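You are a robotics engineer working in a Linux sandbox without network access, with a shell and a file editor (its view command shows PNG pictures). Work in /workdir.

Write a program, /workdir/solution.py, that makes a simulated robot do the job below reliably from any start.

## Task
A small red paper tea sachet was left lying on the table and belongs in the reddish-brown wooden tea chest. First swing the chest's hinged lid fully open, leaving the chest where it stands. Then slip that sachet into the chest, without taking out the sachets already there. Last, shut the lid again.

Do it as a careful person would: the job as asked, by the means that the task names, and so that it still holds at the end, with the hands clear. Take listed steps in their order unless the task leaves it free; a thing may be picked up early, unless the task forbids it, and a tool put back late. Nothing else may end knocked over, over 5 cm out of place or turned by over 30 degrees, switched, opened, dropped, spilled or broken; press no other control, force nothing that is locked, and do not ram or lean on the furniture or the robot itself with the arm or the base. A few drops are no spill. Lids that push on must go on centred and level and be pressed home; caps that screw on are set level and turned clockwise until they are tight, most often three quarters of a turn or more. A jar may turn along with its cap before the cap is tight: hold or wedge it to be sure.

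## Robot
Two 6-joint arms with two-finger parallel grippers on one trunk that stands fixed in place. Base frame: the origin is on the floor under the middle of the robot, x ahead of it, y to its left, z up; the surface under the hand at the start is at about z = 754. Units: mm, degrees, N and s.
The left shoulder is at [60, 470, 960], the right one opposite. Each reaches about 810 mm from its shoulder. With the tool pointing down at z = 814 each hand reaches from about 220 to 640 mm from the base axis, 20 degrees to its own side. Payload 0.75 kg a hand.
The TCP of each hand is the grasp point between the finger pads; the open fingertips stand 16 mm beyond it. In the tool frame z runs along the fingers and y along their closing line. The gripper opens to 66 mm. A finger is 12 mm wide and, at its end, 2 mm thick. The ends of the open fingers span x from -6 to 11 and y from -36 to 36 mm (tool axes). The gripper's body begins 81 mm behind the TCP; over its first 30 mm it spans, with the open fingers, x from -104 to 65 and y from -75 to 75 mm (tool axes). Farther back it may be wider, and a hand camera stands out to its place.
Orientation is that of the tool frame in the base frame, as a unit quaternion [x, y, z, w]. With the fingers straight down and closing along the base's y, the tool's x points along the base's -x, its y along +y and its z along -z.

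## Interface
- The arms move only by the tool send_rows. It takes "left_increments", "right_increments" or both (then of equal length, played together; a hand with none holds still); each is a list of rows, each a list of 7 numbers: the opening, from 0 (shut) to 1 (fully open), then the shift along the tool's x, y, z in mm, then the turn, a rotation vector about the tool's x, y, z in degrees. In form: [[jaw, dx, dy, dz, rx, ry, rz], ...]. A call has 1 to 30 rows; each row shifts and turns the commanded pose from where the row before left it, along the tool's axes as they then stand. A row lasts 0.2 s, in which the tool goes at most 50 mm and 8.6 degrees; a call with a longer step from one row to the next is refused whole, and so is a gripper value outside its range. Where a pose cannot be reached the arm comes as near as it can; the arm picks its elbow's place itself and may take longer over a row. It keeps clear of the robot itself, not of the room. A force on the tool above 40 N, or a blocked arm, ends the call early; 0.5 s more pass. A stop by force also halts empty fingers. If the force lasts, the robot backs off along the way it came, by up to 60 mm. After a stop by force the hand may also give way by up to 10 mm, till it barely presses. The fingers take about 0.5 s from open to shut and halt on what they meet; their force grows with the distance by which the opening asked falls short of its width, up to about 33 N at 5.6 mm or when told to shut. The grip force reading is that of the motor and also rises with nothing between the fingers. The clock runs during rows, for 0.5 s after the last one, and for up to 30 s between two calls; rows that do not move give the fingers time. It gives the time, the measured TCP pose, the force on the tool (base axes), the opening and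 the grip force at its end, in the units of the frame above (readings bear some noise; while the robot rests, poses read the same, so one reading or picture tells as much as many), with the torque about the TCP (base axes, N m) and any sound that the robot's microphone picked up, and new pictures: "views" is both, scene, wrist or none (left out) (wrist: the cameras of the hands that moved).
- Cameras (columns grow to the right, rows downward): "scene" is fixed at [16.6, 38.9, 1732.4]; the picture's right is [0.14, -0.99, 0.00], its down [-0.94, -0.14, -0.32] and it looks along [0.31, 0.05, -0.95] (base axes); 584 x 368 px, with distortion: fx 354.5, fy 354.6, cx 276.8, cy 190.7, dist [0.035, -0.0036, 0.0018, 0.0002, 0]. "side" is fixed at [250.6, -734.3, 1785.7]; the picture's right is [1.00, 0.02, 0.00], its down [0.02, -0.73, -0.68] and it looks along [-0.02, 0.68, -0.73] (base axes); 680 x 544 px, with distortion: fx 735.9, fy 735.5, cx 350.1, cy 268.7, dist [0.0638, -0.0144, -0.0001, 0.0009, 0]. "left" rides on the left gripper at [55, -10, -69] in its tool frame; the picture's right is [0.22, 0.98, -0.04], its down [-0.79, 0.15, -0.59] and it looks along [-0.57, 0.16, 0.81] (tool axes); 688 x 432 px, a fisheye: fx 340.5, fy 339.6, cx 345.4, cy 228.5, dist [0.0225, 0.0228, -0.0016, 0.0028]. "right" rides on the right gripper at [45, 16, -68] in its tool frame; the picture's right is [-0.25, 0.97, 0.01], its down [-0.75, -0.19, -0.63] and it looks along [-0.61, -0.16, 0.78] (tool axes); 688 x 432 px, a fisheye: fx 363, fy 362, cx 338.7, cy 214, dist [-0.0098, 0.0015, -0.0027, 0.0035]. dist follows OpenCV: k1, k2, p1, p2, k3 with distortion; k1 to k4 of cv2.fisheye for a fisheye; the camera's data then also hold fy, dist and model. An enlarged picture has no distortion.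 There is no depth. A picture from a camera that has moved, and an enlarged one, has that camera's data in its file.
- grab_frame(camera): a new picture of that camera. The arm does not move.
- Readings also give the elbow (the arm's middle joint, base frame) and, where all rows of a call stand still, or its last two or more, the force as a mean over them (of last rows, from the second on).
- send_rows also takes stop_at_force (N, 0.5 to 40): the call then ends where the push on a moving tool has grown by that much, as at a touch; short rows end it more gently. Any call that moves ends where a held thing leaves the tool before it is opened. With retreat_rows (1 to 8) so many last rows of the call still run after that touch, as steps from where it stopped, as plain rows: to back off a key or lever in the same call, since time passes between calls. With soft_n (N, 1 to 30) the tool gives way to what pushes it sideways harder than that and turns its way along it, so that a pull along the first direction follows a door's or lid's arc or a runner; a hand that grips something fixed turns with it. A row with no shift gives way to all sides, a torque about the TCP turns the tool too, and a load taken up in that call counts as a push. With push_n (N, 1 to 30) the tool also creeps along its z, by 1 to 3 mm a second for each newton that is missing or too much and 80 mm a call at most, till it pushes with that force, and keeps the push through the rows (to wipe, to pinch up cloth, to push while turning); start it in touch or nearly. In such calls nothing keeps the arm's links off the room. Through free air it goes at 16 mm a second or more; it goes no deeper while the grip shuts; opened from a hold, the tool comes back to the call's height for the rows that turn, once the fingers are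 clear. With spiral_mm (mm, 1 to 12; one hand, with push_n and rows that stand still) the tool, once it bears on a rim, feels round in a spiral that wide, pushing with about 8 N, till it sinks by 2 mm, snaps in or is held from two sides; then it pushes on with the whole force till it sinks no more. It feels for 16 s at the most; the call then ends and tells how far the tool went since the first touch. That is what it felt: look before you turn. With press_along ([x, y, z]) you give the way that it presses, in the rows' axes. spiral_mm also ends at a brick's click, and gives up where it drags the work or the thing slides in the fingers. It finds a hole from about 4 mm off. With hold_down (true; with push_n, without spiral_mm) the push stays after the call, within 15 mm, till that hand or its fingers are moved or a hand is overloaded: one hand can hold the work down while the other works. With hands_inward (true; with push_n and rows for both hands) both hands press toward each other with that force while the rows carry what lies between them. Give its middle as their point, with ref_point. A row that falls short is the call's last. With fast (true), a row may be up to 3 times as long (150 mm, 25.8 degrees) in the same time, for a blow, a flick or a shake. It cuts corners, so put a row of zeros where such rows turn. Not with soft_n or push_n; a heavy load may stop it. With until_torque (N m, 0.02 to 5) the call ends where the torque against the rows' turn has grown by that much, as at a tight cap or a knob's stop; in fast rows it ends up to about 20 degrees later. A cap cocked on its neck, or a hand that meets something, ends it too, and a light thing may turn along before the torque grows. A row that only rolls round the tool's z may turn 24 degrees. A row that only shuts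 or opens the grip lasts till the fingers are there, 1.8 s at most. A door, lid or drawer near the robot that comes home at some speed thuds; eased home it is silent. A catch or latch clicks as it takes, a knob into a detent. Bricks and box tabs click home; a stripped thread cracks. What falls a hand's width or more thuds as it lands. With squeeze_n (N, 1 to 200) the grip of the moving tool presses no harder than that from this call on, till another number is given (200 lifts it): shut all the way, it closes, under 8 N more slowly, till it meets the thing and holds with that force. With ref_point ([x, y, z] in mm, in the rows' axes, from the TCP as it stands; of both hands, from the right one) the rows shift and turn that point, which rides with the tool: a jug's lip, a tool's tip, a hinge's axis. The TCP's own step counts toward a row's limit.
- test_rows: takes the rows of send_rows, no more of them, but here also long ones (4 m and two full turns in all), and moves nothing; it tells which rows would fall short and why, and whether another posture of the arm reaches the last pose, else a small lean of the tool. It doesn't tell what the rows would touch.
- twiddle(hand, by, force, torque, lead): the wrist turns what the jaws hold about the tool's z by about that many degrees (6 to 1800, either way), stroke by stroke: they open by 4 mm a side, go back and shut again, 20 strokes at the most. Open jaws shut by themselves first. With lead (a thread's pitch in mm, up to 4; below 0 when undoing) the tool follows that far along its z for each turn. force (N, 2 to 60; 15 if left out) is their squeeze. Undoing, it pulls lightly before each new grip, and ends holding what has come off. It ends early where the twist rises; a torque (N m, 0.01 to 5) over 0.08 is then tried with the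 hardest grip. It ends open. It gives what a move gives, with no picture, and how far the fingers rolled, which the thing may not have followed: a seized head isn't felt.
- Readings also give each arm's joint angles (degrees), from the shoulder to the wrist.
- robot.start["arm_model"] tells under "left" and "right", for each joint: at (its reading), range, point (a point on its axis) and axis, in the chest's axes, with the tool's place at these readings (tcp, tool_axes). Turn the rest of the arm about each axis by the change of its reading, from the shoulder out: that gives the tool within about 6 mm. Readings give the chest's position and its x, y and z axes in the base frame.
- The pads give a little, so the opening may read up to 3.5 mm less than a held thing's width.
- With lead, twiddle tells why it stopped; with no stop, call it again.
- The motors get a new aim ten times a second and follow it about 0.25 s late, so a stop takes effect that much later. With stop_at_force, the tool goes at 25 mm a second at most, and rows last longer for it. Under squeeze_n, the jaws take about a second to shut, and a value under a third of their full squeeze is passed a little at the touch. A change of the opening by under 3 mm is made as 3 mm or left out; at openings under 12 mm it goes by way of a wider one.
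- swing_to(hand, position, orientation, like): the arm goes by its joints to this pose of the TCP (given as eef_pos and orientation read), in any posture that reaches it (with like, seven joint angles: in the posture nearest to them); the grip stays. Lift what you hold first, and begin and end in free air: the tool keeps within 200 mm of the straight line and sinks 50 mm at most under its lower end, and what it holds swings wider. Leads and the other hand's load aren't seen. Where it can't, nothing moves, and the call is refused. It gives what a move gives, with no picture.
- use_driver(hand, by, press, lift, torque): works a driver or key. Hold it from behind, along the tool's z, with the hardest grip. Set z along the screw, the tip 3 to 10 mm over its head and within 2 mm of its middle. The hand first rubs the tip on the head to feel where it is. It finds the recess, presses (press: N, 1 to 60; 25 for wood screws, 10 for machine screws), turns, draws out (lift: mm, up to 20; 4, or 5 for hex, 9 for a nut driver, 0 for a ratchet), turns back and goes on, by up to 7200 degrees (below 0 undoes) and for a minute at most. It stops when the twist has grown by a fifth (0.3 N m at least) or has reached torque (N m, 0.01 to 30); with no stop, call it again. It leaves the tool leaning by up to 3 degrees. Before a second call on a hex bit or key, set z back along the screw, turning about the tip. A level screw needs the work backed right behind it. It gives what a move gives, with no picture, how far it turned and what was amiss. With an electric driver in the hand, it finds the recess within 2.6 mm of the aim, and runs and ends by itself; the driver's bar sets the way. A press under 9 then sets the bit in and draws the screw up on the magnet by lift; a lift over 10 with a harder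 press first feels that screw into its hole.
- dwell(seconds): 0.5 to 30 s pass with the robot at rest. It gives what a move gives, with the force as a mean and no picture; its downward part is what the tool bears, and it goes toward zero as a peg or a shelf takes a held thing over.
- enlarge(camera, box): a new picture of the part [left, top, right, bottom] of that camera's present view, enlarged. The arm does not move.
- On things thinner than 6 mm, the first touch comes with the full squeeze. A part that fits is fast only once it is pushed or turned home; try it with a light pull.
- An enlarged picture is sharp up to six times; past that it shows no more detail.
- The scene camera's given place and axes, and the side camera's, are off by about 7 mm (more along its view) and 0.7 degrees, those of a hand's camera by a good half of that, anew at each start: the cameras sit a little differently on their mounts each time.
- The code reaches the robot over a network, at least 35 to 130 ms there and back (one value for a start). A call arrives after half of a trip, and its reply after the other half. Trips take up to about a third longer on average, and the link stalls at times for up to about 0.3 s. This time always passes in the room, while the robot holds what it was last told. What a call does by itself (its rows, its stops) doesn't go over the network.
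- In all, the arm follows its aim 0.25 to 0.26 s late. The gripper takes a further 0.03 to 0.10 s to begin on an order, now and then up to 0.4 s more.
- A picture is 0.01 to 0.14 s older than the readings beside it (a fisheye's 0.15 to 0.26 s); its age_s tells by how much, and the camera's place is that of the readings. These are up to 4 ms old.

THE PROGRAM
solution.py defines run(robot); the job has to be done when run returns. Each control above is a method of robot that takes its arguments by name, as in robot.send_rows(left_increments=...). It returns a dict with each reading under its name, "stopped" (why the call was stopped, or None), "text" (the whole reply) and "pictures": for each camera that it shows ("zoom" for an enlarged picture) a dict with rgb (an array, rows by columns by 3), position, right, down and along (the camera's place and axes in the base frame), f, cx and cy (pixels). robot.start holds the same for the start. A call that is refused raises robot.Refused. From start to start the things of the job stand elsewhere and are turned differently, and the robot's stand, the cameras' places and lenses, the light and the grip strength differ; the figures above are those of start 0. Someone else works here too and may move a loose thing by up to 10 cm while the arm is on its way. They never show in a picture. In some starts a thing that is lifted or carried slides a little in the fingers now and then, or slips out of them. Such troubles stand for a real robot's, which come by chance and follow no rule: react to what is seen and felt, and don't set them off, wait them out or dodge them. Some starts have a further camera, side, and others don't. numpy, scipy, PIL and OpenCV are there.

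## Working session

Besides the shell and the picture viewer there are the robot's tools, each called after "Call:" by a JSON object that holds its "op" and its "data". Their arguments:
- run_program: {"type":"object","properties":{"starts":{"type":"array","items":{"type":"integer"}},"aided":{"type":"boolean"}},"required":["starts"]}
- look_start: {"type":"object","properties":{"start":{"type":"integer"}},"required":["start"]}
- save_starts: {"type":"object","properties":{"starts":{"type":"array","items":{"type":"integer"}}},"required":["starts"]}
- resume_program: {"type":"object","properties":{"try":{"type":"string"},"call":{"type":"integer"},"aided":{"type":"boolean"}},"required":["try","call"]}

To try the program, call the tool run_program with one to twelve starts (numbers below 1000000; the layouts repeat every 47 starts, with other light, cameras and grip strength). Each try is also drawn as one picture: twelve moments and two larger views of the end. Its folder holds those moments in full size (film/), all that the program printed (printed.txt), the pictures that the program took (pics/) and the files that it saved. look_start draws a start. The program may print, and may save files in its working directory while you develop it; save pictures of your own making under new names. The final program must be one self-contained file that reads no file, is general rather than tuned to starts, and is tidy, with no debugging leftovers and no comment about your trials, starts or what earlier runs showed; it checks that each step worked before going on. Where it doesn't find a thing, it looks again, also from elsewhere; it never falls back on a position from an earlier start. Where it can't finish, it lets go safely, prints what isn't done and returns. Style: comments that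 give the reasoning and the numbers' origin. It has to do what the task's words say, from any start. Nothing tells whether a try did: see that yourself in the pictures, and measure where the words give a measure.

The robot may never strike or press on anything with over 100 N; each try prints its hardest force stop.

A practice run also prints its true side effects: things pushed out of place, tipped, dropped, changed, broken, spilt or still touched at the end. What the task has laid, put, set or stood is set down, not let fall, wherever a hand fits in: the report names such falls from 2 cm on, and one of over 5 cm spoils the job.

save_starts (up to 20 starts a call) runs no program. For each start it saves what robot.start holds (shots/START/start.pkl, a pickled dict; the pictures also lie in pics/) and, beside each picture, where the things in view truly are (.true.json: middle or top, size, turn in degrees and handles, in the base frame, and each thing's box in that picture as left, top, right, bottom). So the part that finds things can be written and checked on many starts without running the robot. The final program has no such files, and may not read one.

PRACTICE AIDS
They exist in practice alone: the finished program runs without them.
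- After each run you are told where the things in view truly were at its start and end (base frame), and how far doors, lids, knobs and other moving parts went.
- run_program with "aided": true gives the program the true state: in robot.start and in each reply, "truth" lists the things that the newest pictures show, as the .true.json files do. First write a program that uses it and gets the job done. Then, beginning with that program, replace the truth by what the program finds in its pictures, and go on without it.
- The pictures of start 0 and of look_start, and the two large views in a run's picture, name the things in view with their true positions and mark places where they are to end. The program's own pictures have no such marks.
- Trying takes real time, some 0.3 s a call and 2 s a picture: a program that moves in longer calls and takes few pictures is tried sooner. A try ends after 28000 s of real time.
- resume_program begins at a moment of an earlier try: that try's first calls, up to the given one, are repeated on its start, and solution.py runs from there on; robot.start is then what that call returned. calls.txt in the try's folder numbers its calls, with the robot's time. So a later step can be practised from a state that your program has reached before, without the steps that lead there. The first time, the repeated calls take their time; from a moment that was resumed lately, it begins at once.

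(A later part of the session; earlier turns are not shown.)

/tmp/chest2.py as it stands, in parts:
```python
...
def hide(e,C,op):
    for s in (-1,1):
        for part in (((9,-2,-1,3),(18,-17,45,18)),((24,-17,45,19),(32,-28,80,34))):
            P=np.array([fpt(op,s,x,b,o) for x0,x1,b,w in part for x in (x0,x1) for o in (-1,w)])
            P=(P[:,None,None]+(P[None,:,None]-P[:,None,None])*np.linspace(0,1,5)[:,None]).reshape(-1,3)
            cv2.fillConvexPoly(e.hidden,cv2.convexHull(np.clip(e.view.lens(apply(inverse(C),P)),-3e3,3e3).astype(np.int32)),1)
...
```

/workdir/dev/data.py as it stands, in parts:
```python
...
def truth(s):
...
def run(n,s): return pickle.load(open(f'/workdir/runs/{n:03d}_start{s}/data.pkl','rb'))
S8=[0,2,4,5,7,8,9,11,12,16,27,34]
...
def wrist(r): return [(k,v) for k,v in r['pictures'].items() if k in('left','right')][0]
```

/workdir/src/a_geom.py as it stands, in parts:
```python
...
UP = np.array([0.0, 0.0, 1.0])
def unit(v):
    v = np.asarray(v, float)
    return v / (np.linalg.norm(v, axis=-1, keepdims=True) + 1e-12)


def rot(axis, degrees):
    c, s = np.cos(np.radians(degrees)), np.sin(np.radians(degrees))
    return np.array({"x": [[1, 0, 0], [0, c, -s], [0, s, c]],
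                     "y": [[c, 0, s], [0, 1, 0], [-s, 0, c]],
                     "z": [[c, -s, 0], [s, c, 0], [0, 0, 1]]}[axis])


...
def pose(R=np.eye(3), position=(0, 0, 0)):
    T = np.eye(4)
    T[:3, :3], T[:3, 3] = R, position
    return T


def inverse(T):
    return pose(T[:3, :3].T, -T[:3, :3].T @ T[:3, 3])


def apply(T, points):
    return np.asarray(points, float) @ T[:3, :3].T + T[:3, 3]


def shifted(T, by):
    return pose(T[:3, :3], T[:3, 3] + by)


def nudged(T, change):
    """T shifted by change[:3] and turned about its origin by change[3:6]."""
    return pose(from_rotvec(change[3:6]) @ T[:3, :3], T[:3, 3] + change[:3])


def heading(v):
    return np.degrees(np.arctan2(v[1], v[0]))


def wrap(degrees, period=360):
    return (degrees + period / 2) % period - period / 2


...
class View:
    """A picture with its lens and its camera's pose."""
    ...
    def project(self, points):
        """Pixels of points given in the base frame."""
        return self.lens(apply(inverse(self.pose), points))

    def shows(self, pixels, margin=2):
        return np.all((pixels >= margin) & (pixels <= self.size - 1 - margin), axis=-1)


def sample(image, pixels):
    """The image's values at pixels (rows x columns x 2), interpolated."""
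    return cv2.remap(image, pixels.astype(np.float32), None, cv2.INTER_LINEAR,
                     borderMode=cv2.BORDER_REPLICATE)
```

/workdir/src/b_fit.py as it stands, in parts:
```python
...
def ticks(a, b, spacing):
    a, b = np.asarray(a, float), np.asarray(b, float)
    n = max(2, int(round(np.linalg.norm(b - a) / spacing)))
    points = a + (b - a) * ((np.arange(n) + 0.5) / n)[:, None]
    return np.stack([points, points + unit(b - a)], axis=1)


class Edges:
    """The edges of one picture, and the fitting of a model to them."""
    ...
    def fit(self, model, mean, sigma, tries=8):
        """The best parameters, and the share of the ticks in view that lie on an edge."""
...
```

```bash
cd /workdir; cat > src/c_models.py <<'E'
from b_fit import *  #SRC
# -------------------------------------------------------------------- shapes
# Proportions were measured on enlarged pictures. The chest and the sachet vary in size,
# so each carries a scale that is fitted anew.

JAWS = 66.0                         # the full opening
TIP = np.array([3.5, 0.0, 16.4])    # between the fingers' ends, in the tool frame
TABLE_Z = 750.0                     # only a first guess: the hand camera and touch do the rest
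PLATFORM = ((-400, -700, 780), (175, 700, 833))     # the robot's own plate, as test_rows guards it


def finger_point(opening, side, x, back, out=0.0):
    """A point `back` mm behind a finger's end and `out` mm off its slanting inner face."""
    return x, side * (opening / 2 + 0.093 * back + out), TIP[2] - back


def finger_ticks(opening):
    """The fingers' edges that face the hand camera: end, two flanks, window, outer ridge."""
    lines = [((8.4, 0), (-1.5, 0), 1), ((8.4, 0), (17.4, 45), 2), ((-1.5, 0), (-18.5, 50), 2),
             ((2.5, 17.6), (7.5, 42.6), 2), ((2.5, 17.6), (-7.9, 47.6), 2),
             ((8.4, 0, 2), (17.4, 45, 17.5), 2)]
    return np.concatenate([ticks(finger_point(opening, side, *a), finger_point(opening, side, *b), gap)
                           for side in (-1, 1) for a, b, gap in lines])


def finger_outline(opening, side, backs):
    """The four corners of a finger's cross-section at each distance behind its end."""
    knots = (0, 45, 70, 85)
    return np.array([finger_point(opening, side, np.interp(back, knots, xs), back,
                                  np.interp(back, knots, outs))
                     for back in backs for xs in ((8.4, 17.4, 32, 32), (-1.5, -17, -25, -28))
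                     for outs in ((0, 0, 0, 0), (2, 17.5, 27, 34))])


def hand_outline(opening, camera):
    """Points on the whole hand: fingers, rail, the block opposite the camera, camera, wrist."""
    fingers = [finger_outline(opening, side, np.linspace(0, 85, 9)) for side in (-1, 1)]
    rail = [(x, y, -81) for x in (-28, 32) for y in (-75, 0, 75)]
    rest = [(x, y, z) for x, z in ((-104, -81), (-104, -120), (65, -81), (65, -110), (35, -150), (35, -200))
            for y in (-25, 25)]
    lens = camera + 10 * np.r_[np.eye(3), -np.eye(3)]
    return np.concatenate(fingers + [rail, rest, lens])


def box_distance(points, low, high):
    """Distance of points from a box, negative inside it."""
    over = np.maximum(np.subtract(low, points), np.subtract(points, high))
    return np.linalg.norm(np.maximum(over, 0), axis=-1) + np.minimum(over.max(-1), 0)


def behind(points, eye, boxes):
    """Which points the boxes hide. These are shrunk a little so as not to hide their own edges."""
    sight, hidden = eye - points + 1e-9, np.zeros(len(points), bool)
    for low, high in boxes:
        a, b = (np.add(low, 1) - points) / sight, (np.subtract(high, 1) - points) / sight
        hidden |= np.maximum(np.minimum(a, b).max(1), 0) < np.maximum(a, b).min(1)
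    return hidden


def frame_ticks(x0, x1, y, z):
    corners = [(x0, -y, z), (x0, y, z), (x1, y, z), (x1, -y, z)]
    return [ticks(corners[i - 1], corners[i], 7) for i in range(4)]


def box_ticks(x0, x1, y, z0, z1):
    # The short uprights alone fix the place along the chest, so their ticks stand closer.
    return (frame_ticks(x0, x1, y, z0) + frame_ticks(x0, x1, y, z1)
            + [ticks((x, side * y, z0), (x, side * y, z1), 3) for x in (x0, x1) for side in (-1, 1)])


def tray_boxes(x0, x1, z0, z1, panel):
    """The four 6 mm walls and the panel of the chest's base or lid."""
    return [((x0, -150, z0), (x0 + 6, 150, z1)), ((x1 - 6, -150, z0), (x1, 150, z1)),
            ((x0, -150, z0), (x1, -144, z1)), ((x0, 144, z0), (x1, 150, z1)),
            ((x0, -150, panel), (x1, 150, panel + 6))]


class Chest:
    """Own frame: origin under the middle, x from the knob to the hinge, z up. At scale 1 the
    base is 155 x 300 x 45 and the lid 36 high. The lid's frame has its origin on the hinge."""

    HINGE = (77.5, 0, 45)
    OPEN = 92.0                             # the hinge's stop
    KNOB = np.array([-167.0, 0, 15.3])      # middle of its head, in the lid's frame
    KNOB_RADII = np.array([3.4, 6.7, 6.7])
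    SLOTS = (-109, -36, 36, 109)            # y of the front compartments, each 69 wide
    DIVIDER = np.array([-16.5, 0, 43])      # the edge that the sachets lean on
    FLOOR = 6.0
    BASE_TICKS = np.concatenate(
        box_ticks(-77.2, 77.2, 149.7, 0.5, 44.7) + [ticks((-77.7, -150, 16.3), (-77.7, 150, 16.3), 7)]
        + [ticks((-71, y + side, 43), (71, y + side, 43), 8) for y in (-72, 0, 72) for side in (-2, 2)]
        + [ticks((x, -144, z), (x, 144, z), 7) for x, z in ((-12.5, 43), (-16.5, 7))])
    LID_TICKS = np.concatenate(box_ticks(-154.7, -0.3, 149.7, 0.3, 35.2) + frame_ticks(-149, -6, 144, 29))

    def __init__(self, T, scale, angle):
        self.T, self.scale, self.angle = T, scale, angle
        self.yaw = heading(T[:3, 0])

    def lid(self, angle=None):
        return pose(rot("y", self.angle if angle is None else angle), self.HINGE)

    def world(self, points):
        return apply(self.T, np.multiply(points, self.scale))

    def own(self, points):
        return apply(inverse(self.T), points) / self.scale

    def knob(self, angle=None):
        return self.world(apply(self.lid(angle), self.KNOB))

    def distance(self, points):
        own = self.own(points)
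        on_lid = apply(inverse(self.lid()), own)
        return self.scale * np.minimum(box_distance(own, (-77.5, -150, -20), (77.5, 150, 45)),
                                       box_distance(on_lid, (-171, -150, 0), (0, 150, 36)))

    def edges_from(self, eye):
        """A function from the lid's angle to the ticks (own frame) that are seen from the eye."""
        eye, to_lid = self.own(eye), inverse(self.lid())
        sight = unit((apply(to_lid, eye) - self.KNOB) / self.KNOB_RADII)
        across = unit(np.cross(sight, (0, 1, 0)))
        turn = np.linspace(0, 2 * np.pi, 40, endpoint=False)[:, None, None] + [[0], [0.1]]
        knob = self.KNOB + self.KNOB_RADII * (np.cos(turn) * across + np.sin(turn) * np.cross(sight, across))
        solid = tray_boxes(-77.5, 77.5, 0, 45, 0) + [((-45, -140, 6), (-5, 140, 40))]
        if self.angle < 3:
            solid = [((-77.5, -150, 0), (77.5, 150, 80))]

        def seen(points):
            return ~(behind(points, eye, solid)
                     | behind(apply(to_lid, points), apply(to_lid, eye), tray_boxes(-155, 0, 0, 36, 30)))

        base = self.BASE_TICKS[seen(self.BASE_TICKS[:, 0])]
        lid = np.concatenate([self.LID_TICKS, knob])
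        lid = lid[seen(apply(self.lid(), lid[:, 0]))]
        return lambda angle: np.concatenate([base, apply(self.lid(angle), lid)])


class Sachet:
    """Own frame: origin in the middle, x along its length, y across its width, z up."""

    SIZE = np.array([68.0, 60.0, 5.0])
    ROUNDING = 1.5

    def __init__(self, T, scale):
        self.T, self.scale = T, scale
        self.half = self.SIZE * scale / 2
        self.centre, self.yaw = T[:3, 3], heading(T[:3, 0])

    def corners(self, margin=0.0):
        signs = np.array([(1, 1, 0), (1, -1, 0), (-1, -1, 0), (-1, 1, 0)])
        return apply(self.T, signs * (self.half + margin))

    def outline_from(self, eye):
        """Ticks (own frame, scale 1) round its silhouette, clockwise as the eye sees them."""
        eye = apply(inverse(self.T), eye) / self.scale
        core, sides = self.SIZE / 2 - self.ROUNDING, []
        for out in np.array([(1, 0, 0), (0, 1, 0), (-1, 0, 0), (0, -1, 0)]):
            beyond = (eye - out * core) @ out
            middle = (out - UP * np.sign(beyond)) * core + self.ROUNDING * unit(out * eye[2] - UP * beyond)
            along = np.cross(out, UP) * (core - 2)
            sides.append(ticks(middle - along, middle + along, 1.5))
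        return np.concatenate(sides)


# ------------------------------------------------------------ finding things

def redness(rgb):
    """About 0 on the white table and the grey robot, 0.2 to 0.9 on the wood and the sachet."""
    return (rgb[..., 0] - rgb[..., 1]) / (rgb[..., 0] + rgb[..., 1] + 20)


def level_grid(centre, radius, step):
    x, y = np.meshgrid(*[np.arange(-radius, radius + 1, step)] * 2, indexing="ij")
    return np.dstack([x, y, 0 * x]) + centre


def red_rectangles(view, grid, size, full, count, ignore=None):
    """Places and yaws at which a red rectangle stands out from a paler rim, best first. The
    picture is redrawn from above onto the grid, so that sizes are in mm. Redness counts up to
    `full`. The rim tells it from the chairs, the size from the napkin."""
    step, pixels = grid[1, 0, 0] - grid[0, 0, 0], view.project(grid)
    red = np.clip(redness(sample(view.rgb, pixels)) / full, 0, 1)
    red[~view.shows(pixels)] = 0.2
    if ignore is not None:
        red[ignore] = 0.1
    rim = min(size) / 6
    patch = level_grid(np.zeros(3), step * np.ceil((np.hypot(*size) / 2 + 1.5 * rim) / step), step)
    yaws, scores = np.arange(-90, 90, 7.5), []
    for yaw in yaws:
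        outside = (np.abs(patch @ rot("z", yaw))[..., :2] - np.divide(size, 2)).max(2)
        inner, outer = outside < 0, (outside > 0) & (outside < rim)
        scores.append(cv2.filter2D(red, -1, inner / inner.sum() - outer / outer.sum()))
    best, best_yaw, found = np.max(scores, 0), yaws[np.argmax(scores, 0)], []
    while len(found) < count and best.max() > 0.08:
        at = np.unravel_index(best.argmax(), best.shape)
        found.append(pose(rot("z", best_yaw[at]), grid[at]))
        best[np.linalg.norm(grid - grid[at], axis=2) < min(size) * 0.8] = 0
    return found


def fit_chest(edges, guess, shift, turn, size, swing):
    """The chest as a fixed camera sees it, and the share of its edges that are borne out. The
    numbers say how far off the guess may be. Tilt takes up the camera's 0.7 degrees."""
    to_camera, sigma = inverse(edges.view.pose), [shift, shift, 0.01, 0.5, 0.5, turn, size, swing]
    chest = guess
    for tries in (6, 2):    # the second round knows better which edges are hidden
        shape, start = chest.edges_from(edges.view.pose[:3, 3]), chest.T
        x, share = edges.fit(lambda x: apply(to_camera @ nudged(start, x), shape(x[7]) * x[6]),
                             [0, 0, 0, 0, 0, 0, chest.scale, chest.angle], sigma, tries)
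        chest = Chest(pose(rot("z", chest.yaw + x[5]), start[:3, 3] + x[:3]), x[6], x[7])
    return chest, share


def red_edges(view, sachet):
    """Edges into red, scaled by how red the sachet is in this light."""
    inside = view.project(apply(sachet.T, level_grid(np.zeros(3), 24, 4)))
    red = view.rgb[..., 0] - view.rgb[..., 1]
    return Edges(view, red * 100 / max(np.percentile(sample(red, inside), 75), 25), faint=5.0)


def fit_sachet(view, guess):
    """A sachet that lies level, and the share of its outline that is borne out. It is nearly
    square, so both ways round are tried."""
    edges, to_camera, found = red_edges(view, guess), inverse(view.pose), []
    for quarter in (0, 90):
        start = guess.T @ pose(rot("z", quarter))
        shape = Sachet(start, guess.scale).outline_from(view.pose[:3, 3])
        x, share = edges.fit(lambda x: apply(to_camera @ nudged(start, x), shape * x[6]),
                             [0, 0, 0, 0, 0, 0, guess.scale], [4, 4, 0.01, 0.01, 0.01, 6, 0.03], 3)
        found.append((Sachet(nudged(start, x), x[6]), share))
    return max(found, key=lambda f: f[1])


E
cat > /tmp/a.py <<'E'
import sys,time; sys.path.insert(0,'/workdir/dev'); sys.path.insert(0,'/workdir/src')
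from data import *; from c_models import *; from vis import *
np.set_printoptions(precision=1,suppress=True,linewidth=200)
def tchest(st):
    t=truth(st); l=t['lid']; Rz=rot('z',heading(l['axis'])-90); s=t['chest']['size'][0]/300 if t['chest'] else t['sachet']['size'][1]/68
    return Chest(pose(Rz,np.array(l['pivot'])-Rz@[77.5*s,0,45*s]),s,l['now']),t['sachet']
E_=[]
for st in list(range(60))+[100+s for s in S8]:
    r=start(st) if st<100 else run(8,st-100)['park']; tc,ts=tchest(st%100)
    v=View(r['pictures']['scene']); e=Edges(v); t0=time.time()
    c=red_rectangles(v,level_grid((500,0,TABLE_Z+60),560,5),(170,310),.25,3)
    fs=[fit_chest(e,Chest(shifted(T,-60*UP),1,9),12,5,.05,8) for T in c]
    i=int(np.argmax([f[1] for f in fs])); ch=fs[i][0]
    if st>=100: ch,q=fit_chest(Edges(View(run(8,st-100)['zchest']['pictures']['zoom'])),ch,4,1,.02,4); fs.append((ch,q))
    g=level_grid((450,0,TABLE_Z+2.5),450,3)
    ign=behind(ch.own(g.reshape(-1,3)),ch.own(v.pose[:3,3]),[((-80,-153,0),(80,153,85))]).reshape(g.shape[:2])
    c=red_rectangles(v,g,Sachet.SIZE[:2]*ch.scale,.8,3,ign)
    ss=[fit_sachet(v,Sachet(T,ch.scale)) for T in c]; j=int(np.argmax([f[1] for f in ss])); sa=ss[j][0]
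    if st>=100: sa,q=fit_sachet(View(run(8,st-100)['zsachet']['pictures']['zoom']),sa); ss.append((sa,q))
    er=np.r_[(ch.T[:2,3]-tc.T[:2,3]),ch.yaw-tc.yaw,100*(ch.scale/tc.scale-1),ch.angle-tc.angle,sa.centre[:2]-ts['centre'][:2],wrap(sa.yaw-ts['yaw']-90,180),100*(sa.scale/ch.scale-1)]; E_.append(er)
    if st>=100 or i or j or (np.abs(er)>[30,30,3,4,4,30,30,5,4]).any() or fs[0][1]<.6: print(st,er,[round(float(f[1]),2) for f in fs],[round(float(f[1]),2) for f in ss],round(time.time()-t0,1))
print(np.median(E_,0),np.median(np.abs(E_),0))
E
time python3 /tmp/a.py
```

```text
0 [-4.9  5.5 -0.3 -1.1 -0.5 -6.1  5.1  0.1  0.2] [0.26, 0.42, 0.71] [0.81, 0.26, 0.41] 1.0
1 [-14.    0.2   1.   -0.5  -4.7 -13.2  -2.5   0.8   0.4] [0.77, 0.51, 0.27] [0.91, 0.26, 0.45] 1.0
2 [-10.1 -18.4  -1.   -3.9   5.9 -10.3 -14.2  -0.1   1.8] [0.66, 0.24, 0.41] [0.87, 0.47, 0.45] 1.0
4 [-141.8  291.4  -12.2  -18.3  -19.7  -32.  -295.4  -68.4    1.1] [0.56, 0.58, 0.37] [0.42, 0.44, 0.48] 1.0
5 [-1.1 -6.5  0.3 -0.3  1.  -1.6 -5.7 -0.   0.4] [0.32, 0.43, 0.61] [0.85, 0.27, 0.56] 0.9
6 [  8.5 -10.    1.1   2.8 -21.   -1.3 -11.2   0.2  -3.1] [0.61, 0.43, 0.19] [0.91, 0.23, 0.3] 1.1
7 [ 13.7   6.5  -1.   -3.2 -13.3   4.7   6.1  -1.4   1.6] [0.64, 0.34, 0.39] [0.9, 0.36, 0.42] 1.1
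8 [ 20.8  -7.9  -1.4  -1.1 -26.1   3.1  -8.1  -0.6   0.7] [0.7, 0.44, 0.36] [0.89, 0.46, 0.33] 1.0
9 [  -8.9 -560.2 -105.2   -5.6  -31.6   -6.1   16.7    0.     4.7] [0.42, 0.32, 0.33] [0.93, 0.47, 0.45] 1.0
10 [  2.3  -8.8  -3.1  -0.6 -14.9 -12.2  -7.6  -1.1  -0.3] [0.23, 0.64, 0.54] [0.94, 0.48, 0.48] 1.1
11 [-14.4  12.3   0.2  -2.5   4.1 -11.4  17.4  -0.5   0.1] [0.72, 0.57, 0.4] [0.83, 0.53, 0.47] 1.0
12 [ 132.8 -601.1  -82.9  -47.4  -44.8  -27.4  -20.4   89.3   58.3] [0.36, 0.33, 0.39] [0.75, 0.48, 0.76] 1.0
13 [ 4.7 -6.8  0.1 -0.3 -8.9 -3.4 -8.8 -0.1  0.6] [0.54, 0.84, 0.56] [0.91, 0.61, 0.32] 0.8
14 [11.4  3.2 -0.3  0.1 -0.9  9.4  3.7  1.   0.8] [0.72, 0.4, 0.55] [0.39, 0.43, 0.71] 0.9
15 [10.6  0.2  0.7  0.7 -8.2  0.7 -2.5  0.8 -0.5] [0.63, 0.65, 0.38] [0.92, 0.42, 0.4] 0.9
17 [-3.9 -8.9 -0.2 -2.5 -4.1 -5.3 -2.4  0.   0.4] [0.81, 0.42, 0.31] [0.91, 0.58, 0.48] 1.0
18 [21.9  2.2  0.2  2.  -7.3 19.6  0.1  0.1 -1.9] [0.81, 0.29, 0.46] [0.91, 0.58, 0.57] 0.9
20 [  5.7  -8.7  -2.5   1.4 -14.9  -6.5  -6.6  -0.1  -0.7] [0.62, 0.46, 0.36] [0.91, 0.64, 0.47] 1.0
21 [-3.7  0.6  1.  -0.1 -7.6 -8.4 -4.4  1.5  0.7] [0.53, 0.58, 0.73] [0.88, 0.49, 0.44] 1.0
22 [-1.2 -2.6 -0.7 -1.2 -5.3 -6.2  0.1 -0.9  0. ] [0.84, 0.32, 0.47] [0.92, 0.46, 0.26] 0.9
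23 [-135.2  338.7  -12.3    4.7   -6.4  -10.9   -8.5   -0.7   -4.1] [0.43, 0.46, 0.54] [0.85, 0.39, 0.67] 0.9
24 [-2.6 17.9 -0.2  0.5 -5.5 -7.5 18.1 -0.1 -1.4] [0.76, 0.46, 0.52] [0.91, 0.49, 0.53] 0.8
25 [ -6.8 -13.    0.3  -2.7   5.   -3.4 -14.5   0.5   0.6] [0.73, 0.29, 0.26] [0.9, 0.48, 0.44] 1.0
26 [ 18.3 307.4 102.   -0.4  -6.1  -7.6  -7.2  -0.1   0.7] [0.59, 0.74, 0.45] [0.92, 0.61, 0.46] 1.1
27 [ 10.8   5.3  -0.3  -2.1 -10.3   1.4   3.6   0.    0.7] [0.63, 0.24, 0.32] [0.93, 0.74] 1.0
28 [-132.   241.6    1.1  -19.7  -24.4   38.2 -514.6   63.3    0.1] [0.19, 0.48, 0.56] [0.45, 0.45, 0.47] 1.2
29 [ -6.8 -15.7   0.7   0.    2.1  -4.8 -17.6   0.1   0. ] [0.34, 0.67, 0.6] [0.92, 0.45, 0.26] 1.2
30 [ 6.9 -0.7  0.3 -1.7  2.   9.3 -2.4 -0.1  0.8] [0.51, 0.63, 0.42] [0.89, 0.46, 0.32] 0.9
31 [ 6.  -7.2  0.  -0.5 -3.4  5.1 -7.1 -0.2 -0.8] [0.16, 0.67, 0.5] [0.93, 0.38, 0.43] 1.3
32 [ -1.8 -16.9   0.5  -0.9   0.9  -3.1 -17.6  -0.7   0.4] [0.52, 0.78, 0.17] [0.91, 0.07, 0.38] 1.1
36 [ 6.9 19.2 -0.7 -0.  -6.5 -0.3 18.5 -0.  -0.2] [0.41, 0.5, 0.7] [0.89, 0.45, 0.44] 0.9
38 [ 13.5 -11.3   0.2  -0.2  -5.1   9.3 -14.2  -0.   -0.2] [0.45, 0.75, 0.32] [0.94, 0.61, 0.45] 1.0
41 [-24.9  30.8   0.1   0.3  -3.8 -27.4  27.3   0.9   0.3] [0.7, 0.34, 0.44] [0.92, 0.43, 0.03] 1.1
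43 [  8.6  -8.7  -0.1  -0.    1.1   7.3 -11.6   0.1   0.2] [0.51, 0.75, 0.19] [0.93, 0.41, 0.0] 1.0
46 [ 11.  -13.9  -0.2   1.8  -5.5   5.1 -15.3  -0.2  -0.8] [0.76, 0.52, 0.24] [0.92, 0.54, 0.41] 0.9
47 [ -43.9 -644.6   -2.7   11.6  -18.8   55.5 -304.3   46.7    3.5] [0.57, 0.41, 0.24] [0.36, 0.46, 0.35] 1.1
49 [ 12.9 -22.6  -0.3  -0.6  -6.9   7.9 -22.1   0.3  -0.1] [0.7, 0.37, 0.36] [0.92, 0.57, 0.44] 1.0
52 [-146.4  350.3 -107.8  -22.5   -2.6  -22.9   -1.6    0.1   23.1] [0.47, 0.42, 0.33] [0.87, 0.46, 0.42] 1.0
53 [ -2.8   1.4   0.    2.   -3.6 -10.6  -3.6   0.1   0.3] [0.35, 0.18, 0.68] [0.92, 0.52, 0.33] 1.1
54 [-2.6 14.6  0.7 -0.5 -2.3 -3.  13.7 -0.7 -0.6] [0.47, 0.73, 0.47] [0.66, 0.85, 0.45] 0.9
55 [ 11.2   7.8  -0.4  -3.4 -10.8   4.2   9.1   0.1   1.8] [0.65, 0.39, 0.29] [0.9, 0.74, 0.66] 1.0
57 [15.7  7.9  0.   1.3 -6.6  7.9  6.1 -0.3  0.1] [0.63, 0.59, 0.31] [0.92, 0.39, 0.36] 1.0
58 [ 19.9  19.8  -1.3   1.  -10.   15.9  15.6   0.3  -1.5] [0.69, 0.38, 0.34] [0.91, 0.76, 0.0] 1.0
59 [ 5.2  0.2 -0.4  0.2 -9.  -8.2 -1.6 -0.6  0.5] [0.59, 0.72, 0.29] [0.91, 0.56, 0.44] 0.8
100 [  -7.7    5.1   -0.3   -0.5    1.2   28.9 -174.8  -42.5   -0.7] [0.76, 0.35, 0.52, 0.86] [0.42, 0.25, 0.44, 0.0] 1.2
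102 [ -9.2 -14.9  -1.1  -1.3   0.5 -10.2 -12.6  -0.5  -1.6] [0.66, 0.2, 0.57, 0.8] [0.87, 0.52, 0.46, 0.72] 1.2
104 [-219.8 -531.2  -13.9  -22.7  -24.9    0.7  -20.2    0.5   26.6] [0.54, 0.52, 0.63, 0.0] [0.88, 0.59, 0.42, 0.92] 1.2
105 [ -14.6  350.8 -107.4   -7.8    4.6   -1.1   -6.8   -0.2    7.4] [0.54, 0.52, 0.39, 0.64] [0.84, 0.43, 0.45, 0.9] 1.2
107 [ 11.5   3.3  -1.4  -0.  -29.1   4.2   6.9  -0.9  -2. ] [0.76, 0.45, 0.54, 0.66] [0.9, 0.43, 0.43, 0.91] 1.1
108 [  5.8 -10.2  -0.7  -0.6  -2.    3.   -9.4  -0.9  -0.3] [0.73, 0.5, 0.36, 0.74] [0.89, 0.46, 0.35, 0.93] 1.3
109 [-3.1 15.7  0.1 -0.2 -1.7 -6.2 17.7 -0.1 -1.1] [0.45, 0.23, 0.76, 0.72] [0.93, 0.46, 0.26, 0.92] 1.1
111 [-15.   12.   -0.2  -1.6  -1.  -11.5  16.1   0.1  -1. ] [0.73, 0.59, 0.39, 0.82] [0.83, 0.48, 0.53, 0.9] 1.2
112 [  12.5 -636.3  -83.5   -2.7  -28.6  -24.3  -10.9   -0.7    4.2] [0.36, 0.3, 0.35, 0.0] [0.91, 0.47, 0.2, 0.9] 1.2
116 [  1.5 -21.8   0.1  -1.3  -2.2   1.7 -19.7  -0.7  -0.9] [0.81, 0.45, 0.44, 0.76] [0.9, 0.25, 0.26, 0.79] 1.4
127 [ 10.2   8.   -0.2  -0.4 -14.1   2.1   4.1  -0.   -1.4] [0.66, 0.15, 0.35, 0.76] [0.93, 0.76, 0.26, 0.86] 1.2
134 [-7.1  3.3  0.1 -0.   1.6 -6.7  0.7 -0.3 -0.4] [0.73, 0.55, 0.3, 0.78] [0.87, 0.42, 0.47, 0.93] 1.3
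[ 0.7  0.2 -0.2 -0.5 -3.5 -1.3 -3.5 -0.1  0.1] [8.9 9.4 0.4 1.1 4.1 6.4 8.8 0.3 0.7]
real	1m15.300s
user	2m23.038s
sys	0m2.086s
```

```bash
cd /workdir && ls -la . src dev && cat src/a_geom.py && cat src/b_fit.py
```

```text
.:
total 40
drwxr-xr-x  8 agent agent 4096 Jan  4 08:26 .
drwxr-xr-x 22 root  root  4096 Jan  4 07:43 ..
drwxr-xr-x  2 agent agent 4096 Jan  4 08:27 dev
drwxr-xr-x  2 agent agent 4096 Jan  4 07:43 pics
drwxr-xr-x 22 agent agent 4096 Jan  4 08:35 runs
drwxr-xr-x 62 agent agent 4096 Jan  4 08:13 shots
-rw-r--r--  1 agent agent 6716 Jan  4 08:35 solution.py
drwxr-xr-x  2 agent agent 4096 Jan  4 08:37 src
drwxr-xr-x  3 agent agent 4096 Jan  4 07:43 start0

dev:
total 28
drwxr-xr-x 2 agent agent 4096 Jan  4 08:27 .
drwxr-xr-x 8 agent agent 4096 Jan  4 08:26 ..
-rw-r--r-- 1 agent agent 5707 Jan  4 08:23 base.py
-rw-r--r-- 1 agent agent 1787 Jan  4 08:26 data.py
-rw-r--r-- 1 agent agent  838 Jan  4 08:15 mont.py
-rw-r--r-- 1 agent agent  471 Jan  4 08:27 vis.py

src:
total 32
drwxr-xr-x 2 agent agent  4096 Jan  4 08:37 .
drwxr-xr-x 8 agent agent  4096 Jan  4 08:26 ..
-rw-r--r-- 1 agent agent  3846 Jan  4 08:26 a_geom.py
-rw-r--r-- 1 agent agent  6589 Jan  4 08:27 b_fit.py
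-rw-r--r-- 1 agent agent 11505 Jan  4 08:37 c_models.py
import cv2
import numpy as np
from scipy.spatial.transform import Rotation

# ------------------------------------------------------------------ geometry
# Poses are 4 x 4 matrices; lengths are in mm and angles in degrees.

UP = np.array([0.0, 0.0, 1.0])


def unit(v):
    v = np.asarray(v, float)
    return v / (np.linalg.norm(v, axis=-1, keepdims=True) + 1e-12)


def rot(axis, degrees):
    c, s = np.cos(np.radians(degrees)), np.sin(np.radians(degrees))
    return np.array({"x": [[1, 0, 0], [0, c, -s], [0, s, c]],
                     "y": [[c, 0, s], [0, 1, 0], [-s, 0, c]],
                     "z": [[c, -s, 0], [s, c, 0], [0, 0, 1]]}[axis])


def from_rotvec(degrees):
    return cv2.Rodrigues(np.radians(np.asarray(degrees, float)))[0]


def to_rotvec(R):
    return Rotation.from_matrix(R).as_rotvec(degrees=True)


def pose(R=np.eye(3), position=(0, 0, 0)):
    T = np.eye(4)
    T[:3, :3], T[:3, 3] = R, position
    return T


def inverse(T):
    return pose(T[:3, :3].T, -T[:3, :3].T @ T[:3, 3])


def apply(T, points):
    return np.asarray(points, float) @ T[:3, :3].T + T[:3, 3]


def shifted(T, by):
    return pose(T[:3, :3], T[:3, 3] + by)


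def nudged(T, change):
    """T shifted by change[:3] and turned about its origin by change[3:6]."""
    return pose(from_rotvec(change[3:6]) @ T[:3, :3], T[:3, 3] + change[:3])


def heading(v):
    return np.degrees(np.arctan2(v[1], v[0]))


def wrap(degrees, period=360):
    return (degrees + period / 2) % period - period / 2


def poses_between(A, B, step, turn=6.0):
    """Evenly spaced poses from A (left out) to B."""
    d, w = B[:3, 3] - A[:3, 3], to_rotvec(B[:3, :3] @ A[:3, :3].T)
    n = max(1, int(np.ceil(max(np.linalg.norm(d) / step, np.linalg.norm(w) / turn))))
    return [nudged(A, np.r_[d, w] * i / n) for i in range(1, n + 1)]


# ------------------------------------------------------------------ pictures

class View:
    """A picture with its lens and its camera's pose."""

    def __init__(self, picture):
        self.rgb = np.asarray(picture["rgb"], np.float32)
        self.size = np.array(self.rgb.shape[1::-1])
        axes = np.column_stack([picture[k] for k in ("right", "down", "along")])
        self.pose = pose(Rotation.from_matrix(axes).as_matrix(), picture["position"])
        self.f = np.array([picture["f"], picture.get("fy", picture["f"])])
        self.centre = np.array([picture["cx"], picture["cy"]])
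        self.fisheye = picture.get("model") == "fisheye"
        self.dist = np.r_[picture.get("dist", []), np.zeros(5)][:5]

    def lens(self, points):
        """Pixels of points given in the camera's frame."""
        xy, z, k = points[..., :2], points[..., 2:], self.dist
        if self.fisheye:
            t = np.arctan2(np.linalg.norm(xy, axis=-1, keepdims=True), z)
            t2 = np.minimum(t * t, 2.0)     # the polynomial only holds within the picture
            xy = unit(xy) * t * (1 + t2 * (k[0] + t2 * (k[1] + t2 * (k[2] + t2 * k[3]))))
        else:
            xy = xy / np.maximum(z, 1.0)
            if k.any():
                x, y = xy[..., :1], xy[..., 1:]
                r2 = np.minimum(x * x + y * y, 2.0)
                xy = (xy * (1 + r2 * (k[0] + r2 * (k[1] + r2 * k[4])) + 2 * (k[2] * y + k[3] * x))
                      + r2 * k[[3, 2]])
        return xy * self.f + self.centre

    def project(self, points):
        """Pixels of points given in the base frame."""
        return self.lens(apply(inverse(self.pose), points))

    def shows(self, pixels, margin=2):
        return np.all((pixels >= margin) & (pixels <= self.size - 1 - margin), axis=-1)


def sample(image, pixels):
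    """The image's values at pixels (rows x columns x 2), interpolated."""
    return cv2.remap(image, pixels.astype(np.float32), None, cv2.INTER_LINEAR,
                     borderMode=cv2.BORDER_REPLICATE)


from a_geom import *  #SRC
# -------------------------------------------------------------- edge fitting
# Everything is located by laying a wire model over a picture. A model is a function
# from its parameters to "ticks" in the camera's frame: an array N x 2 x 3 that holds
# points on the edges, each with a second point 1 mm further along its edge.

def ticks(a, b, spacing):
    a, b = np.asarray(a, float), np.asarray(b, float)
    n = max(2, int(round(np.linalg.norm(b - a) / spacing)))
    points = a + (b - a) * ((np.arange(n) + 0.5) / n)[:, None]
    return np.stack([points, points + unit(b - a)], axis=1)


class Edges:
    """The edges of one picture, and the fitting of a model to them."""

    def __init__(self, view, image=None, faint=2.0):
        """Without an image, all colour edges count. With one (a single channel), only those
        that have the higher value to the right of the tick. faint: half-weight gradient."""
        self.view, self.faint, self.signed = view, faint, image is not None
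        if image is None:
            image = 100 * np.log(view.rgb + 30)     # edges in shade then count like lit ones
        image = cv2.GaussianBlur(image.astype(np.float32), (0, 0), 1.0)
        self.gx, self.gy = (cv2.Sobel(image, cv2.CV_32F, *d, scale=1 / 8) for d in ((1, 0), (0, 1)))
        self.hidden = np.zeros(view.rgb.shape[:2], np.float32)

    def _across(self, model, x, reach):
        """Pixels and normals of the ticks, and the edges found across each of them."""
        ends = self.view.lens(model(x))
        at, along = ends[:, 0], unit(ends[:, 1] - ends[:, 0])
        normal = along[:, ::-1] * [-1, 1]
        steps = np.arange(-reach - 1, reach + 2)
        pixels = at[:, None] + steps[:, None] * normal[:, None]
        gx, gy = (np.atleast_3d(sample(g, pixels)) for g in (self.gx, self.gy))
        nx, ny = normal[:, :1, None], normal[:, 1:, None]
        rise = gx * nx + gy * ny
        rise = rise[..., 0] if self.signed else np.linalg.norm(rise, axis=2)
        askew = np.linalg.norm(gy * nx - gx * ny, axis=2)[:, 1:-1]
        before, here, after = rise[:, :-2], rise[:, 1:-1], rise[:, 2:]
        seen = (self.view.shows(pixels) & (sample(self.hidden, pixels) == 0))[:, 1:-1]
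        strength = np.maximum(here - 2 * askew, 0) * ((here > before) & (here >= after) & seen)
        place = steps[1:-1] + np.clip((after - before) / (2 * (2 * here - before - after) + 1e-6), -1, 1)
        return at, normal, place, strength ** 2 / (strength ** 2 + self.faint ** 2), seen[:, reach]

    def _slopes(self, model, x, sigma, at, normal):
        """How far each tick moves across its edge, in pixels for one sigma of each parameter."""
        return np.column_stack([np.sum((self.view.lens(model(x + d * 0.01)[:, 0]) - at) * normal, 1) * 100
                                for d in np.diag(sigma)])

    def support(self, model, x, within=1.5):
        """For each tick, how well an edge bears it out (0 to 1), and whether it is in view."""
        _, _, place, weight, seen = self._across(model, x, int(2 * within) + 1)
        return np.max(weight * np.exp(-0.5 * (place / within) ** 2), axis=1), seen

    def refine(self, model, x, mean, sigma, widths=(5, 3, 2, 1.5, 1.2)):
        """Pulls the model onto the edges near it; mean and sigma say what was known before."""
        x = np.array(x, float)
        for width in widths:
            at, normal, place, weight, _ = self._across(model, x, int(3 * width) + 1)
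            J = self._slopes(model, x, sigma, at, normal)
            step = np.zeros(len(x))
            for _ in range(5):
                pull = weight * np.exp(-0.5 * ((place - (J @ step)[:, None]) / width) ** 2)
                # 0.15 stands for "no edge here". Neighbouring ticks share their errors,
                # so each counts as a measurement of only 2 px (a weight of 1/4).
                pull /= 4 * (pull.sum(1, keepdims=True) + 0.15)
                step = np.linalg.solve((J.T * pull.sum(1)) @ J + np.eye(len(x)),
                                       J.T @ (pull * place).sum(1) - (x - mean) / sigma)
            x += step * sigma
        return x

    def guesses(self, model, mean, sigma, count, reach=90):
        """Distinct parameter sets near which the model meets many edges. Random draws are
        improved step by step against a table of the edges across each tick."""
        at, normal, _, weight, _ = self._across(model, mean, reach)
        J = self._slopes(model, mean, sigma, at, normal).astype(np.float32)
        rows = np.arange(len(J)) * (2 * reach + 1) + reach
        stride = np.linalg.cholesky(np.linalg.inv(J.T @ J / len(J) + 25 * np.eye(len(mean))))
        random = np.random.default_rng(0)
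        draws = random.normal(size=(6000, len(mean))) * 1.2
        for width, keep in ((8, 1200), (4, 400), (2, 200)):
            table = cv2.GaussianBlur(weight.astype(np.float32), (6 * width + 1, 1), width)
            table = np.minimum(table * width * 2.5, 1)
            # Cluttered parts of the picture have edges everywhere and so prove less.
            table = (table - 0.5 * cv2.blur(table, (41, 1))).ravel()

            def worth(d):
                moved = np.clip(np.rint(d.astype(np.float32) @ J.T), -reach, reach).astype(int)
                return table[moved + rows].sum(1) - (d ** 2).sum(1)

            draws = draws[np.argsort(-worth(draws))[:keep]]
            value = worth(draws)
            for _ in range(12):
                trial = draws + random.normal(size=draws.shape) @ stride.T * width * 0.45
                trial_value = worth(trial)
                better = trial_value > value
                draws[better], value[better] = trial[better], trial_value[better]
        chosen = []
        for d in draws[np.argsort(-value)]:
            if len(chosen) < count and all(np.sqrt(np.mean((J @ (d - c)) ** 2)) > 4 for c in chosen):
                chosen.append(d)
        return [mean + d * sigma for d in chosen]

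    def fit(self, model, mean, sigma, tries=8):
        """The best parameters, and the share of the ticks in view that lie on an edge."""
        mean, sigma = np.asarray(mean, float), np.asarray(sigma, float)
        found = []
        for x in [mean] + (self.guesses(model, mean, sigma, tries) if tries else []):
            x = self.refine(model, x, mean, sigma)
            borne, seen = self.support(model, x)
            found.append((borne.sum() - np.sum(((x - mean) / sigma) ** 2), x,
                          borne[seen].sum() / max(seen.sum(), 0.3 * len(seen))))
        return max(found, key=lambda f: f[0])[1:]
```

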